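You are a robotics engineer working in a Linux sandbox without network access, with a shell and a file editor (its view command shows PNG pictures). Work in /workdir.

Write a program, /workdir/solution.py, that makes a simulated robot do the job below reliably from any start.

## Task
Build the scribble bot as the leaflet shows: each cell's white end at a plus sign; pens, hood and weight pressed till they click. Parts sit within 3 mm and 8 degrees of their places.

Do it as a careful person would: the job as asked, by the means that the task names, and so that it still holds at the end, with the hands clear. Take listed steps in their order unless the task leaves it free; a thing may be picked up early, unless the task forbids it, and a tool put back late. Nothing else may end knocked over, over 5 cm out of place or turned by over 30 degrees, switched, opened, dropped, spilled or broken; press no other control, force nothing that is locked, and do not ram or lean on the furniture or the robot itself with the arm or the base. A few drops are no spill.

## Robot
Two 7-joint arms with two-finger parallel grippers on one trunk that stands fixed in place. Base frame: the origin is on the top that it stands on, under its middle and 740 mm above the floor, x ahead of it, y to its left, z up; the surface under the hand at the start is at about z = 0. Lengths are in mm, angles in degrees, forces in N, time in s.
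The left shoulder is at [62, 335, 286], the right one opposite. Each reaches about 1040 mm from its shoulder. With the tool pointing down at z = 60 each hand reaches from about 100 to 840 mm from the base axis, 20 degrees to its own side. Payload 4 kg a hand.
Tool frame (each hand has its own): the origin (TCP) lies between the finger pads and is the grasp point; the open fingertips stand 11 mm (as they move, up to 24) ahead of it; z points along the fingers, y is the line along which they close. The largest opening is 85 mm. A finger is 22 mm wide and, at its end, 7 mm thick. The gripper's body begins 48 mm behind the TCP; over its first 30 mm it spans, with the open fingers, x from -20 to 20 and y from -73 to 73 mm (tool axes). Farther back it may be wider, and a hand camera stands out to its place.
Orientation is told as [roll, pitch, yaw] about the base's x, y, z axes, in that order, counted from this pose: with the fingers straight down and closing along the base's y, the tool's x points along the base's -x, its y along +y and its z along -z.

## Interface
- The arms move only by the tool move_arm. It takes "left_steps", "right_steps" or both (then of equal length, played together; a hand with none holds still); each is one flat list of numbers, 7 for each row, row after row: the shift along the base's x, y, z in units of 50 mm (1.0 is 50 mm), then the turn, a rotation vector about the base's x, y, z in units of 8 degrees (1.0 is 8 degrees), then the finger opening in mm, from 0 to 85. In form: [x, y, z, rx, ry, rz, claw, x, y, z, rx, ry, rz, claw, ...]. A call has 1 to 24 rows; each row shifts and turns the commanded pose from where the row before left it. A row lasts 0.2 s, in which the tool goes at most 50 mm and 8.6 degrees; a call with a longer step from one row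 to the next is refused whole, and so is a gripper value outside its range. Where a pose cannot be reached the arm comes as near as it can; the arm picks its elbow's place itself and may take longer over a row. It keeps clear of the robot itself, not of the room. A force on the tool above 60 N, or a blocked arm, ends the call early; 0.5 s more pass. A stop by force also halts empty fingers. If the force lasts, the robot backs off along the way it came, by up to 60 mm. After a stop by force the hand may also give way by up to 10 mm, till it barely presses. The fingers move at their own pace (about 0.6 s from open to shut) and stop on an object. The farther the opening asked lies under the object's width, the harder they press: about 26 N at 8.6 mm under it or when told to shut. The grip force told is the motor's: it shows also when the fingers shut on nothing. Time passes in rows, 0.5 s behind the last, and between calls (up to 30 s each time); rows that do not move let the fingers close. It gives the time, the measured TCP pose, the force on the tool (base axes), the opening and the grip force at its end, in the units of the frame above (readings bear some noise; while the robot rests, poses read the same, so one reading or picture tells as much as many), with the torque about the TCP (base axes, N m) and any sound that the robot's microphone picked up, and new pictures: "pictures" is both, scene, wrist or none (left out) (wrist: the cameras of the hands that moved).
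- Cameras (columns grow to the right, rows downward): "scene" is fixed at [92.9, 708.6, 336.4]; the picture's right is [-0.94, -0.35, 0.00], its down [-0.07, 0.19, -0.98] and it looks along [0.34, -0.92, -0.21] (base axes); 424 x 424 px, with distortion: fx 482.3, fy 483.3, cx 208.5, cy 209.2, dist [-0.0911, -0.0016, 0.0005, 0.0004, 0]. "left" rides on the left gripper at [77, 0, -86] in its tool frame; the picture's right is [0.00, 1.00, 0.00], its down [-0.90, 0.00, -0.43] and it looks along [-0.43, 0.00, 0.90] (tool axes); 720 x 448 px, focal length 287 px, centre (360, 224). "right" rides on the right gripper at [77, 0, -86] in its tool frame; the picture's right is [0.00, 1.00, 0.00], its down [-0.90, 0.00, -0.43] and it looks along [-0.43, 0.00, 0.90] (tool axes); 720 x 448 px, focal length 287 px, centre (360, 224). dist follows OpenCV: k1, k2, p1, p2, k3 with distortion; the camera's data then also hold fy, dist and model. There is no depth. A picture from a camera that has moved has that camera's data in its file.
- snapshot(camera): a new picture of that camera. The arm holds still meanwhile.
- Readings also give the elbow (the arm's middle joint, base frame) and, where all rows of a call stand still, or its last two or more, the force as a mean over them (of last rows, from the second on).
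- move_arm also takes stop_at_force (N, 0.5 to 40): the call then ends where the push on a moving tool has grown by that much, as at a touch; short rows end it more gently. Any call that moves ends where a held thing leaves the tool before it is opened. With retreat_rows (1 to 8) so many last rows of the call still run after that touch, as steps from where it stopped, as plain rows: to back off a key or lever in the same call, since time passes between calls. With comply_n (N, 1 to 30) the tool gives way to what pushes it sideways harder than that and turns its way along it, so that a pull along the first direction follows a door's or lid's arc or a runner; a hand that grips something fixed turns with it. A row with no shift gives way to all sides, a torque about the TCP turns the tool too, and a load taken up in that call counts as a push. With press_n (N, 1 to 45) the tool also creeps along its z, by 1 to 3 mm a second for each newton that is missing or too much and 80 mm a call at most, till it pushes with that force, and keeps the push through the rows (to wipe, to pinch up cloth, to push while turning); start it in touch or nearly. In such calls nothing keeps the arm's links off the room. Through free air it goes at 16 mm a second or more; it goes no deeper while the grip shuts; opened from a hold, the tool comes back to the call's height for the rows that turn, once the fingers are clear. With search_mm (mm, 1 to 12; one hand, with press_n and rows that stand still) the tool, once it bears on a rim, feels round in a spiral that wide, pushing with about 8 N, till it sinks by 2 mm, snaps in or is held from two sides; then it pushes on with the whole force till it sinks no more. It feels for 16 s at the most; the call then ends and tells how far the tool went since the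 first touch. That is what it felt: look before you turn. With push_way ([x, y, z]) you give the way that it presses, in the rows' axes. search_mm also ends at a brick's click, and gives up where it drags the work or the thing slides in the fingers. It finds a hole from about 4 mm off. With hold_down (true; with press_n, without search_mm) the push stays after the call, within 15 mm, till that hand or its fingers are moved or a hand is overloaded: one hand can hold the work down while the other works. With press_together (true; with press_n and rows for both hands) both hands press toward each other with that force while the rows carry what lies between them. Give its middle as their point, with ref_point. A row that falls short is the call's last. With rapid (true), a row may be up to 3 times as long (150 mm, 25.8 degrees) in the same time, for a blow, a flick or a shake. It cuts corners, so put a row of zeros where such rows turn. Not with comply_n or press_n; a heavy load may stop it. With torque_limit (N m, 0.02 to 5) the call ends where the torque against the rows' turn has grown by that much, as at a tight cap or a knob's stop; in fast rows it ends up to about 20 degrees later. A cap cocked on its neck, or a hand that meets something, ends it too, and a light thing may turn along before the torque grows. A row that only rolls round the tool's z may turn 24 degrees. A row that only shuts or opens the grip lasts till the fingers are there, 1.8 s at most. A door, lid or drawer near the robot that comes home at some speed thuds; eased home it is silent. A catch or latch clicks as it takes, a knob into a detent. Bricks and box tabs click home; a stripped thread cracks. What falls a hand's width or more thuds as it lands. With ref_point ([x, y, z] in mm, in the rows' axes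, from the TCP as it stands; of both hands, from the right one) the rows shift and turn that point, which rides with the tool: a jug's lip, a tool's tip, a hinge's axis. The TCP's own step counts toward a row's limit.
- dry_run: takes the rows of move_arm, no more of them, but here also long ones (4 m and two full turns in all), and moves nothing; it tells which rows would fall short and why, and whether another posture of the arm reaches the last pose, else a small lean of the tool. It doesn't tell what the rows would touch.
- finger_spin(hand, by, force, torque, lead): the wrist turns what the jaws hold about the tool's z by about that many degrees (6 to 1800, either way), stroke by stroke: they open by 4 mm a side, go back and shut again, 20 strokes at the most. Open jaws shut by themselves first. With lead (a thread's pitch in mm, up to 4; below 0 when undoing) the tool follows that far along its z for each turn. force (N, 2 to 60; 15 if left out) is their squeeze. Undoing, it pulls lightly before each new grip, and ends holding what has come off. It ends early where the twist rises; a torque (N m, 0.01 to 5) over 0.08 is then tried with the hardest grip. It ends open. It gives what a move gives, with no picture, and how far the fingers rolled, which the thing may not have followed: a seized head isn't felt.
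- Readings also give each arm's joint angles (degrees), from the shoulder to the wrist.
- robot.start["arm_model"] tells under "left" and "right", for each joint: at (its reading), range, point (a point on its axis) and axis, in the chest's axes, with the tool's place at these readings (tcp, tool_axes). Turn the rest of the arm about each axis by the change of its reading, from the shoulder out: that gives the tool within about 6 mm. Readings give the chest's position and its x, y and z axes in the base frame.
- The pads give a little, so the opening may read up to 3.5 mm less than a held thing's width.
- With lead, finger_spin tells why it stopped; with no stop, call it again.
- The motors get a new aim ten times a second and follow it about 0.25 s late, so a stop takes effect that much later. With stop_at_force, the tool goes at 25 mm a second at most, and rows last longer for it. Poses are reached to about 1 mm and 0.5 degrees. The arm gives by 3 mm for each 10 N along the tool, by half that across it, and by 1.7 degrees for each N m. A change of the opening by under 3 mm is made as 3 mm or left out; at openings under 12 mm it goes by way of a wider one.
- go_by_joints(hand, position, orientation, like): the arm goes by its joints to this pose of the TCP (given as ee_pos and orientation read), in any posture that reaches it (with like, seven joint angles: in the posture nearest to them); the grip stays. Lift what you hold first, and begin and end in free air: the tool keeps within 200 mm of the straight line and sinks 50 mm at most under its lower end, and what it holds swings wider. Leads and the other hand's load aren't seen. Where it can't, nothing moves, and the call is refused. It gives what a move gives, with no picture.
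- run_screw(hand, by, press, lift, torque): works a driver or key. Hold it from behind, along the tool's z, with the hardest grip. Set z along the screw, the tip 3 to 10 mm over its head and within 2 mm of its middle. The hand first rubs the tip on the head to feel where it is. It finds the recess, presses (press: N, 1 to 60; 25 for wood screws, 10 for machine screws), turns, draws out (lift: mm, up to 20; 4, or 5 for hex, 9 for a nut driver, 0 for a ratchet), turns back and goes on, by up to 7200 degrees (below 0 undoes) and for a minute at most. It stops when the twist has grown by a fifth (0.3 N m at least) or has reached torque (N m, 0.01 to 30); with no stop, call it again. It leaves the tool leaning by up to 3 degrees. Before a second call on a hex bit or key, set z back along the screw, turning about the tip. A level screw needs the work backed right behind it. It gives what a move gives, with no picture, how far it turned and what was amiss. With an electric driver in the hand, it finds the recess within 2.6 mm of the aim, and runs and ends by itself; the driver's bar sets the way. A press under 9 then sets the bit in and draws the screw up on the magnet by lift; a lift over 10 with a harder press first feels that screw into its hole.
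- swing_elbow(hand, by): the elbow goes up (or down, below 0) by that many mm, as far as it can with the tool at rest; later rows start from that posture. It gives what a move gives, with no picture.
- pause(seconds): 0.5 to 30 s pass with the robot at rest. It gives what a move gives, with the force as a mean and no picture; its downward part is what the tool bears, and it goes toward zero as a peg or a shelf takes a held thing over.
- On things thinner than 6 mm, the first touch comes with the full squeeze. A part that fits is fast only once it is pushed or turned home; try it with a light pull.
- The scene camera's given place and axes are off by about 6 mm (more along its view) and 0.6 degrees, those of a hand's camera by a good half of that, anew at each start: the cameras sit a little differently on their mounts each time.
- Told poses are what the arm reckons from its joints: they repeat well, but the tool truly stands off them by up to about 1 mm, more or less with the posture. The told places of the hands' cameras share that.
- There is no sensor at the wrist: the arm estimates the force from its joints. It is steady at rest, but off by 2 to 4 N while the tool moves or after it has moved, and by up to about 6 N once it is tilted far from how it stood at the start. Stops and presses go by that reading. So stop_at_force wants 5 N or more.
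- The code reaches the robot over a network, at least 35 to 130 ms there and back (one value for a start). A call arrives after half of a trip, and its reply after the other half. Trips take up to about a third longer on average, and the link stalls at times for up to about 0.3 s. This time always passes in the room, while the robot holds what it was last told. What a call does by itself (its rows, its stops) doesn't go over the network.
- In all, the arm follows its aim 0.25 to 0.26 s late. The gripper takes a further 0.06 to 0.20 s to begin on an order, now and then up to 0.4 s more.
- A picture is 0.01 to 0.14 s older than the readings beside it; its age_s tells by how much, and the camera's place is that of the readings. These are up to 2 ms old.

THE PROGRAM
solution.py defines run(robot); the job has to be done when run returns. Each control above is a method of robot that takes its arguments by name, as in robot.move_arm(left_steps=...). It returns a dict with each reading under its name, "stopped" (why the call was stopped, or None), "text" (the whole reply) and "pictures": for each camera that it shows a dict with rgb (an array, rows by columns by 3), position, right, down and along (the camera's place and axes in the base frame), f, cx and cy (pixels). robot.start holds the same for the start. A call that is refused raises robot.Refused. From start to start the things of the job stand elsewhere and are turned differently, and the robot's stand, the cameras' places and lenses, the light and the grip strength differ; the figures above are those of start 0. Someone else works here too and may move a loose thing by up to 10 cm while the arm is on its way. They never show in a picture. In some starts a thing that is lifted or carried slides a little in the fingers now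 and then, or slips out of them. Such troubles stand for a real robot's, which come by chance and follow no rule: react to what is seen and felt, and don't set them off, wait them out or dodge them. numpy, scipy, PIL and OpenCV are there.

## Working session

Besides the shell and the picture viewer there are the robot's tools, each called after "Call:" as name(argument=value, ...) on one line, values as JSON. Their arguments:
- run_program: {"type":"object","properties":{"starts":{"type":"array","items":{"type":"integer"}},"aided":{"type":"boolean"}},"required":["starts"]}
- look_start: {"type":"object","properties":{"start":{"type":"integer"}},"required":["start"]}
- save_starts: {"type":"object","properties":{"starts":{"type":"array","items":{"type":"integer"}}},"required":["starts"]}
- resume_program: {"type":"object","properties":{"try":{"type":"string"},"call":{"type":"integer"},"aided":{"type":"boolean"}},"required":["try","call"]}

Start 0 reads:
t: 0.0
left_ee_pos: [362.7, 99.5, 385.5]
left_orientation: [0.0, 0.0, 0.1]
left_wrist_force: [0.0, 0.0, 0.0]
left_wrist_torque: [0.0, 0.0, 0.0]
left_grip_width: 85.2
left_grip_force: 0.0
left_joint angles: [21.2, 10.1, -19.7, 81.6, 3.4, 88.9, 139.3]
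left_elbow: [128.8, 309.1, 700.1]
right_ee_pos: [458.5, -291.7, 330.6]
right_orientation: [0.0, 0.0, 0.0]
right_wrist_force: [0.0, 0.0, 0.0]
right_wrist_torque: [0.0, 0.0, 0.0]
right_grip_width: 85.2
right_grip_force: 0.1
right_joint angles: [-43.3, 32.8, -82.2, 86.4, 32.4, 88.8, 141.9]
right_elbow: [215.0, -491.0, 643.0]
chest position: [0.1, -0.2, 285.6]
chest axes: [[1.0, 0.0004, 0.0], [-0.0004, 1.0, 0.0], [0.0, 0.0, 1.0]]
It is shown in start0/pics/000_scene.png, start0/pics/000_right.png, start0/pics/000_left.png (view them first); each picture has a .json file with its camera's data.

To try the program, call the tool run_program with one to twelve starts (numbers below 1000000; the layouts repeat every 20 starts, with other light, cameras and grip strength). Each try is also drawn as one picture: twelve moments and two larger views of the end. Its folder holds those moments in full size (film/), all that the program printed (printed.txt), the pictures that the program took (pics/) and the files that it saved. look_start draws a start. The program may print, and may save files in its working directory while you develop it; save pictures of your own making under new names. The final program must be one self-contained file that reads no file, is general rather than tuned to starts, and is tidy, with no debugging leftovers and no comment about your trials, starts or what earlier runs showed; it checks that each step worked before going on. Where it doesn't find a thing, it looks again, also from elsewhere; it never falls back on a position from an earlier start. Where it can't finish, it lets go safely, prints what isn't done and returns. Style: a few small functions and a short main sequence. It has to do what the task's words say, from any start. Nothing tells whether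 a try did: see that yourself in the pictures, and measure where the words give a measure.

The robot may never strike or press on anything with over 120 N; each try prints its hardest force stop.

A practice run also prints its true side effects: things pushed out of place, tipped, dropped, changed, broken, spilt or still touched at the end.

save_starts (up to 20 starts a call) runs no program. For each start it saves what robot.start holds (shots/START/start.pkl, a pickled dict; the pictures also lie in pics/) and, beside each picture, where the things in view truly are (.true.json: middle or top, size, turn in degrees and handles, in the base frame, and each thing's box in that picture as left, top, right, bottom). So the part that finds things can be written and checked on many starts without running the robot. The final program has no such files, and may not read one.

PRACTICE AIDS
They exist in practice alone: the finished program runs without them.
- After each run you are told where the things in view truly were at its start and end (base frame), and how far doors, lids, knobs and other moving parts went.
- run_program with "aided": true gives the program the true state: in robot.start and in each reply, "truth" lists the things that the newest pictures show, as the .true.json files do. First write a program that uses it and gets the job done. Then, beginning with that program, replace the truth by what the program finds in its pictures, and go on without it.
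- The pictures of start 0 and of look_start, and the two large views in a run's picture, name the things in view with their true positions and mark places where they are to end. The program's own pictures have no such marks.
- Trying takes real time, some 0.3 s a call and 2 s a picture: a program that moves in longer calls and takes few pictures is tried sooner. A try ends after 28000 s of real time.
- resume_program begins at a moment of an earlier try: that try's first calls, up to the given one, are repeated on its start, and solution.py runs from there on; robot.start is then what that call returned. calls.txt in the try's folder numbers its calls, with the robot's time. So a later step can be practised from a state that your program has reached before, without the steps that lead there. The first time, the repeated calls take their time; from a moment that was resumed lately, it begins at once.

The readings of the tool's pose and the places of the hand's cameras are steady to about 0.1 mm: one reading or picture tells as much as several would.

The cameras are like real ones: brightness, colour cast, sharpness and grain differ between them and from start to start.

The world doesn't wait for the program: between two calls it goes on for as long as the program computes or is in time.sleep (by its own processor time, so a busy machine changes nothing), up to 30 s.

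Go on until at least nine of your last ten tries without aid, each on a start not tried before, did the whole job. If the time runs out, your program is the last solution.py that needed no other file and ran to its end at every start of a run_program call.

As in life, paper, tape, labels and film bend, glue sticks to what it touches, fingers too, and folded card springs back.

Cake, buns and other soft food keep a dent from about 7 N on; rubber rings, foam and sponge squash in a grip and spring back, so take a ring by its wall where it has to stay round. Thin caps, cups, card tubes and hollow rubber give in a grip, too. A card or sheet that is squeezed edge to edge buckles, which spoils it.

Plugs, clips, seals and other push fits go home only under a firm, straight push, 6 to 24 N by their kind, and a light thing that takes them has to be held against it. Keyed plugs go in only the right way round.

```bash
cd /workdir; ls -laR . | head -50; cat start0/pics/*.json; nproc; free -g; python3 -c "import cv2, scipy, numpy; print(cv2.__version__, scipy.__version__, numpy.__version__)"
```

```text
.:
total 16
drwxr-xr-x  4 agent agent 4096 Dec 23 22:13 .
drwxr-xr-x 22 root  root  4096 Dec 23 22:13 ..
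drwxr-xr-x  2 agent agent 4096 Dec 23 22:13 pics
drwxr-xr-x  3 agent agent 4096 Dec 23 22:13 start0

./pics:
total 8
drwxr-xr-x 2 agent agent 4096 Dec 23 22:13 .
drwxr-xr-x 4 agent agent 4096 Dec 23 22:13 ..

./start0:
total 12
drwxr-xr-x 3 agent agent 4096 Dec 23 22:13 .
drwxr-xr-x 4 agent agent 4096 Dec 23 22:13 ..
drwxr-xr-x 2 agent agent 4096 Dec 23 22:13 pics

./start0/pics:
total 1152
drwxr-xr-x 2 agent agent   4096 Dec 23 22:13 .
drwxr-xr-x 3 agent agent   4096 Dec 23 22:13 ..
-rw-r--r-- 1 agent agent    192 Jan  1  1970 000_left.json
-rw-r--r-- 1 agent agent 445238 Jan  1  1970 000_left.png
-rw-r--r-- 1 agent agent    193 Jan  1  1970 000_right.json
-rw-r--r-- 1 agent agent 464316 Jan  1  1970 000_right.png
-rw-r--r-- 1 agent agent    273 Jan  1  1970 000_scene.json
-rw-r--r-- 1 agent agent 242195 Jan  1  1970 000_scene.png
{"position": [286.3, 100.4, 472.2], "right": [-0.0005, 1.0, 0.0002], "down": [0.9027, 0.0003, 0.4305], "along": [0.4305, 0.0005, -0.9027], "f": 286.7, "cx": 360.0, "cy": 224.0, "age_s": 0.027}{"position": [381.4, -291.9, 417.9], "right": [0.0001, 1.0, 0.0005], "down": [0.9022, -0.0003, 0.4313], "along": [0.4313, 0.0005, -0.9022], "f": 286.7, "cx": 360.0, "cy": 224.0, "age_s": 0.031}{"position": [92.9, 708.6, 336.4], "right": [-0.9375, -0.3481, 0.0], "down": [-0.0724, 0.1949, -0.9782], "along": [0.3405, -0.917, -0.2079], "f": 482.3, "cx": 208.5, "cy": 209.2, "fy": 483.3, "dist": [-0.0911, -0.0016, 0.0005, 0.0004, 0], "model": "radial", "age_s": 0.037}2
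               total        used        free      shared  buff/cache   available
Mem:               3           0           3           0           0           3
Swap:              0           0           0
4.12.0 1.16.1 2.3.5
```

View /workdir/start0/pics/000_scene.png

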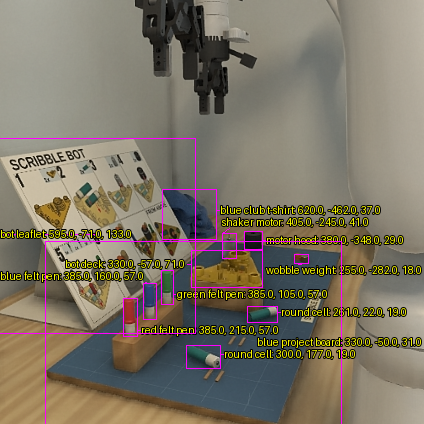

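View /workdir/start0/pics/000_right.png

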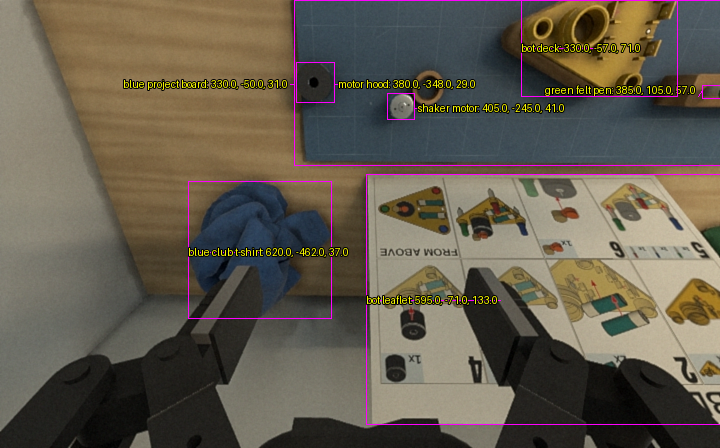

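View /workdir/start0/pics/000_left.png

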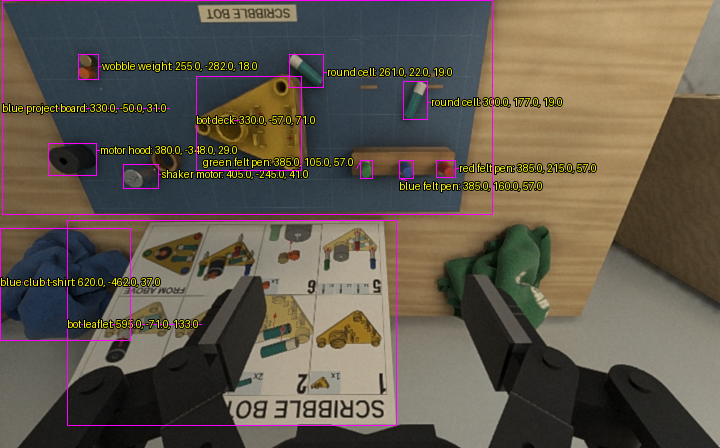

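Call:
save_starts(starts=[0,1,2,3,4,5,6,7,8,9,10,11,12,13,14,15,16,17,18,19])

```text
shots/0: start.pkl, pics/000_scene.true.json, pics/000_right.true.json, pics/000_left.true.json
shots/1: start.pkl, pics/000_scene.true.json, pics/000_right.true.json, pics/000_left.true.json
shots/2: start.pkl, pics/000_scene.true.json, pics/000_right.true.json, pics/000_left.true.json
shots/3: start.pkl, pics/000_scene.true.json, pics/000_right.true.json, pics/000_left.true.json
shots/4: start.pkl, pics/000_scene.true.json, pics/000_right.true.json, pics/000_left.true.json
shots/5: start.pkl, pics/000_scene.true.json, pics/000_right.true.json, pics/000_left.true.json
shots/6: start.pkl, pics/000_scene.true.json, pics/000_right.true.json, pics/000_left.true.json
shots/7: start.pkl, pics/000_scene.true.json, pics/000_right.true.json, pics/000_left.true.json
shots/8: start.pkl, pics/000_scene.true.json, pics/000_right.true.json, pics/000_left.true.json
shots/9: start.pkl, pics/000_scene.true.json, pics/000_right.true.json, pics/000_left.true.json
shots/10: start.pkl, pics/000_scene.true.json, pics/000_right.true.json, pics/000_left.true.json
shots/11: start.pkl, pics/000_scene.true.json, pics/000_right.true.json, pics/000_left.true.json
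shots/12: start.pkl, pics/000_scene.true.json, pics/000_right.true.json, pics/000_left.true.json
shots/13: start.pkl, pics/000_scene.true.json, pics/000_right.true.json, pics/000_left.true.json
shots/14: start.pkl, pics/000_scene.true.json, pics/000_right.true.json, pics/000_left.true.json
shots/15: start.pkl, pics/000_scene.true.json, pics/000_right.true.json, pics/000_left.true.json
shots/16: start.pkl, pics/000_scene.true.json, pics/000_right.true.json, pics/000_left.true.json
shots/17: start.pkl, pics/000_scene.true.json, pics/000_right.true.json, pics/000_left.true.json
shots/18: start.pkl, pics/000_scene.true.json, pics/000_right.true.json, pics/000_left.true.json
shots/19: start.pkl, pics/000_scene.true.json, pics/000_right.true.json, pics/000_left.true.json
```

Call:
look_start(start=1)

```text
t: 0.0
left_ee_pos: [382.8, 254.6, 381.2]
left_orientation: [0.0, 0.0, 0.0]
left_wrist_force: [0.0, 0.0, 0.0]
left_wrist_torque: [0.0, 0.0, 0.0]
left_grip_width: 85.3
left_grip_force: 0.1
left_joint angles: [-23.7, 4.4, -39.6, 89.4, 2.8, 87.2, 164.0]
left_elbow: [83.0, 347.9, 706.1]
right_ee_pos: [373.4, -44.5, 336.1]
right_orientation: [0.0, 0.0, 0.1]
right_wrist_force: [0.0, 0.0, 0.0]
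right_wrist_torque: [0.0, 0.0, 0.0]
right_grip_width: 85.3
right_grip_force: 0.0
right_joint angles: [34.7, 16.0, -10.3, 82.5, 2.8, 81.7, 135.2]
right_elbow: [158.0, -269.0, 691.1]
chest position: [0.0, -0.1, 285.8]
chest axes: [[1.0, 0.0, 0.0], [0.0, 1.0, 0.0], [0.0, 0.0, 1.0]]
pictures: runs/002_start1/pics/000_scene.png, runs/002_start1/pics/000_right.png, runs/002_start1/pics/000_left.png
```

```bash
cd /workdir; ls shots/0 shots/0/pics; cat shots/0/pics/000_left.true.json; echo; cat shots/0/pics/000_scene.true.json; python3 -c "
import pickle
d=pickle.load(open('shots/0/start.pkl','rb'))
for k,v in d.items():
    if k=='pictures':
        for c,p in v.items(): print(c,{a:(b if a!='rgb' else b.shape) for a,b in p.items()})
    else: print(k,repr(v))
"
```

```text
shots/0:
pics
start.pkl

shots/0/pics:
000_left.json
000_left.png
000_left.true.json
000_right.json
000_right.png
000_right.true.json
000_scene.json
000_scene.png
000_scene.true.json
{"time_s": 0.0, "things": [{"name": "round cell", "centre": [300.0, 177.0, 19.0], "size": [50.0, 14.0, 14.0], "yaw": 159.0, "tilt": 0, "foot_top_z": [12.0, 26.0], "box": [403, 81, 427, 119]}, {"name": "round cell", "centre": [261.0, 22.0, 19.0], "size": [50.0, 14.0, 14.0], "yaw": -129.0, "tilt": 0, "foot_top_z": [12.0, 26.0], "box": [289, 54, 323, 87]}, {"name": "shaker motor", "centre": [405.0, -245.0, 41.0], "size": [28.0, 28.0, 57.0], "yaw": -164.0, "tilt": 0, "foot_top_z": [12.0, 70.0], "box": [123, 164, 158, 188]}, {"name": "red felt pen", "centre": [385.0, 215.0, 57.0], "size": [16.0, 16.0, 90.0], "yaw": -90.0, "tilt": 0, "foot_top_z": [12.0, 102.0], "box": [436, 160, 455, 177]}, {"name": "blue felt pen", "centre": [385.0, 160.0, 57.0], "size": [16.0, 16.0, 90.0], "yaw": -90.0, "tilt": 0, "foot_top_z": [12.0, 102.0], "box":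 [399, 160, 413, 178]}, {"name": "green felt pen", "centre": [385.0, 105.0, 57.0], "size": [16.0, 16.0, 90.0], "yaw": -90.0, "tilt": 0, "foot_top_z": [12.0, 102.0], "box": [360, 160, 372, 178]}, {"name": "motor hood", "centre": [380.0, -348.0, 29.0], "size": [41.0, 41.0, 33.0], "yaw": 31.0, "tilt": 0, "foot_top_z": [12.0, 45.0], "box": [48, 143, 96, 175]}, {"name": "wobble weight", "centre": [255.0, -282.0, 18.0], "size": [32.0, 15.0, 12.0], "yaw": 150.0, "tilt": 0, "foot_top_z": [12.0, 24.0], "box": [78, 54, 98, 79]}, {"name": "bot deck", "centre": [330.0, -57.0, 71.0], "size": [136.0, 122.0, 27.0], "yaw": -90.0, "tilt": 0, "foot_top_z": [57.0, 84.0], "box": [196, 76, 301, 170]}, {"name": "bot leaflet", "centre": [595.0, -71.0, 133.0], "size": [420.0, 193.0, 265.0], "yaw": -90.0, "tilt": 0, "foot_top_z": [0.0, 265.0], "box": [67, 220, 396, 425]}, {"name": "blue club t-shirt", "centre": [620.0, -462.0, 37.0], "corners": [[513.0, -463.0, 3.0], [640.0, -561.0, 14.0], [719.0, -459.0, 64.0], [599.0, -338.0, 10.0]], "top_z": 119.0, "own_corners": [[633.0, -529.0, 2.0], [602.0, -485.0, 2.0], [611.0, -352.0, 1.0], [684.0, -476.0, 5.0]], "lies_open": 0.17, "neck": [627.0, -425.0, 56.0], "box": [0, 228, 130, 340]}, {"name": "blue project board", "centre": [330.0, -50.0, 31.0], "size": [640.0, 300.0, 62.0], "yaw": -90.0, "tilt": 0, "foot_top_z": [0.0, 63.0], "box": [2, 0, 492, 214]}]}
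{"time_s": 0.0, "things": [{"name": "round cell", "centre": [300.0, 177.0, 19.0], "size": [50.0, 14.0, 14.0], "yaw": 159.0, "tilt": 0, "foot_top_z": [12.0, 26.0], "box": [186, 345, 220, 368]}, {"name": "round cell", "centre": [261.0, 22.0, 19.0], "size": [50.0, 14.0, 14.0], "yaw": -129.0, "tilt": 0, "foot_top_z": [12.0, 26.0], "box": [247, 306, 277, 322]}, {"name": "shaker motor", "centre": [405.0, -245.0, 41.0], "size": [28.0, 28.0, 57.0], "yaw": -164.0, "tilt": 0, "foot_top_z": [12.0, 70.0], "box": [222, 233, 236, 258]}, {"name": "red felt pen", "centre": [385.0, 215.0, 57.0], "size": [16.0, 16.0, 90.0], "yaw": -90.0, "tilt": 0, "foot_top_z": [12.0, 102.0], "box": [123, 298, 137, 336]}, {"name": "blue felt pen", "centre": [385.0, 160.0, 57.0], "size": [16.0, 16.0, 90.0], "yaw": -90.0, "tilt": 0, "foot_top_z": [12.0, 102.0], "box": [143, 283, 156, 319]}, {"name": "green felt pen", "centre": [385.0, 105.0, 57.0], "size": [16.0, 16.0, 90.0], "yaw": -90.0, "tilt": 0, "foot_top_z": [12.0, 102.0], "box": [161, 270, 173, 304]}, {"name": "motor hood", "centre": [380.0, -348.0, 29.0], "size": [41.0, 41.0, 33.0], "yaw": 31.0, "tilt": 0, "foot_top_z": [12.0, 45.0], "box": [244, 231, 262, 249]}, {"name": "wobble weight", "centre": [255.0, -282.0, 18.0], "size": [32.0, 15.0, 12.0], "yaw": 150.0, "tilt": 0, "foot_top_z": [12.0, 24.0], "box": [294, 254, 308, 263]}, {"name": "bot deck", "centre": [330.0, -57.0, 71.0], "size": [136.0, 122.0, 27.0], "yaw": -90.0, "tilt": 0, "foot_top_z": [57.0, 84.0], "box": [191, 250, 262, 287]}, {"name": "bot leaflet", "centre": [595.0, -71.0, 133.0], "size": [420.0, 193.0, 265.0], "yaw": -90.0, "tilt": 0, "foot_top_z": [0.0, 265.0], "box": [-4, 138, 195, 333]}, {"name": "blue club t-shirt", "centre": [620.0, -462.0, 37.0], "corners": [[513.0, -463.0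, 3.0], [640.0, -561.0, 14.0], [719.0, -459.0, 64.0], [599.0, -338.0, 10.0]], "top_z": 119.0, "own_corners": [[633.0, -529.0, 2.0], [602.0, -485.0, 2.0], [611.0, -352.0, 1.0], [684.0, -476.0, 5.0]], "lies_open": 0.17, "neck": [627.0, -425.0, 56.0], "box": [162, 189, 216, 239]}, {"name": "blue project board", "centre": [330.0, -50.0, 31.0], "size": [640.0, 300.0, 62.0], "yaw": -90.0, "tilt": 0, "foot_top_z": [0.0, 63.0], "box": [45, 241, 341, 429]}]}stopped None
text 't: 0.0\nleft_ee_pos: [362.7, 99.5, 385.5]\nleft_orientation: [0.0, 0.0, 0.1]\nleft_wrist_force: [0.0, 0.0, 0.0]\nleft_wrist_torque: [0.0, 0.0, 0.0]\nleft_grip_width: 85.2\nleft_grip_force: 0.0\nleft_joint angles: [21.2, 10.1, -19.7, 81.6, 3.4, 88.9, 139.3]\nleft_elbow: [128.8, 309.1, 700.1]\nright_ee_pos: [458.5, -291.7, 330.6]\nright_orientation: [0.0, 0.0, 0.0]\nright_wrist_force: [0.0, 0.0, 0.0]\nright_wrist_torque: [0.0, 0.0, 0.0]\nright_grip_width: 85.2\nright_grip_force: 0.1\nright_joint angles: [-43.3, 32.8, -82.2, 86.4, 32.4, 88.8, 141.9]\nright_elbow: [215.0, -491.0, 643.0]\nchest position: [0.1, -0.2, 285.6]\nchest axes: [[1.0, 0.0004, 0.0], [-0.0004, 1.0, 0.0], [0.0, 0.0, 1.0]]'
t 0.0
left_ee_pos [362.7, 99.5, 385.5]
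left_orientation [0.0, 0.0, 0.1]
left_wrist_force [0.0, 0.0, 0.0]
left_wrist_torque [0.0, 0.0, 0.0]
left_grip_width 85.2
left_grip_force 0.0
left_joint angles [21.2, 10.1, -19.7, 81.6, 3.4, 88.9, 139.3]
left_elbow [128.8, 309.1, 700.1]
right_ee_pos [458.5, -291.7, 330.6]
right_orientation [0.0, 0.0, 0.0]
right_wrist_force [0.0, 0.0, 0.0]
right_wrist_torque [0.0, 0.0, 0.0]
right_grip_width 85.2
right_grip_force 0.1
right_joint angles [-43.3, 32.8, -82.2, 86.4, 32.4, 88.8, 141.9]
right_elbow [215.0, -491.0, 643.0]
chest position [0.1, -0.2, 285.6]
chest axes [[1.0, 0.0004, 0.0], [-0.0004, 1.0, 0.0], [0.0, 0.0, 1.0]]
scene {'position': array([ 92.9, 708.6, 336.4]), 'right': array([-0.9375, -0.3481,  0.    ]), 'down': array([-0.0724,  0.1949, -0.9782]), 'along': array([ 0.3405, -0.917 , -0.2079]), 'f': 482.3, 'cx': 208.5, 'cy': 209.2, 'fy': 483.3, 'dist': array([-0.0911, -0.0016,  0.0005,  0.0004,  0.    ]), 'model': 'radial', 'age_s': 0.037, 'rgb': (424, 424, 3)}
right {'position': array([ 381.4, -291.9,  417.9]), 'right': array([1.e-04, 1.e+00, 5.e-04]), 'down': array([ 9.022e-01, -3.000e-04,  4.313e-01]), 'along': array([ 4.313e-01,  5.000e-04, -9.022e-01]), 'f': 286.7, 'cx': 360.0, 'cy': 224.0, 'age_s': 0.031, 'rgb': (448, 720, 3)}
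left {'position': array([286.3, 100.4, 472.2]), 'right': array([-5.e-04,  1.e+00,  2.e-04]), 'down': array([9.027e-01, 3.000e-04, 4.305e-01]), 'along': array([ 4.305e-01,  5.000e-04, -9.027e-01]), 'f': 286.7, 'cx': 360.0, 'cy': 224.0, 'age_s': 0.027, 'rgb': (448, 720, 3)}
arm_model {'left': {'at': [21.24, 10.11, -19.67, 81.56, 3.39, 88.94, 139.27], 'range': [[-175.0, 175.0], [-126.0, 126.0], [-175.0, 175.0], [2.0, 145.0], [-175.0, 175.0], [-117.0, 117.0], [-175.0, 175.0]], 'point': [[60.0, 330.0, -128.3], [61.9, 335.0, 0.0], [98.7, 327.6, 207.1], [129.0, 309.4, 414.6], [282.8, 168.7, 411.0], [363.0, 99.5, 409.0], [362.9, 99.4, 241.6]], 'axis': [[0.0, 0.0, -1.0], [0.3623, 0.9321, 0.0], [0.1637, -0.0636, 0.9845], [0.65, 0.7576, -0.0591], [0.7581, -0.6519, -0.019], [0.652, 0.7582, -0.0001], [-0.0004, 0.0002, -1.0]], 'slides': [False, False, False, False, False, False, False], 'tcp': [362.8, 99.4, 99.5], 'tool_axes': [[-1.0, -0.0007, 0.0004], [-0.0007, 1.0, 0.0002], [-0.0004, 0.0002, -1.0]]}, 'right': {'at': [-43.33, 32.78, -82.17, 86.37, 32.43, 88.8, 141.89], 'range': [[-175.0, 175.0], [-126.0, 126.0], [-175.0, 175.0], [2.0, 145.0], [-175.0, 175.0], [-117.0, 117.0], [-175.0, 175.0]], 'point': [[60.0, -330.0, -128.3], [56.3, -333.9, 0.0], [134.8, -416.7, 176.9], [214.4, -490.6, 357.2], [375.1, -357.7, 356.4], [458.3, -292.1, 354.2], [458.2, -291.9, 186.8]], 'axis': [[0.0, 0.0, 1.0], [0.6861, 0.7275, 0.0], [-0.3939, 0.3715, -0.8407], [-0.5124, 0.6706, 0.5364], [-0.7865, -0.6172, 0.0204], [-0.6174, 0.7867, 0.0003], [-0.0002, -0.0006, 1.0]], 'slides': [False, False, False, False, False, False, False], 'tcp': [458.2, -291.8, 44.7], 'tool_axes': [[-1.0, -0.0002, -0.0002], [-0.0002, 1.0, 0.0006], [0.0002, 0.0006, -1.0]]}}
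```

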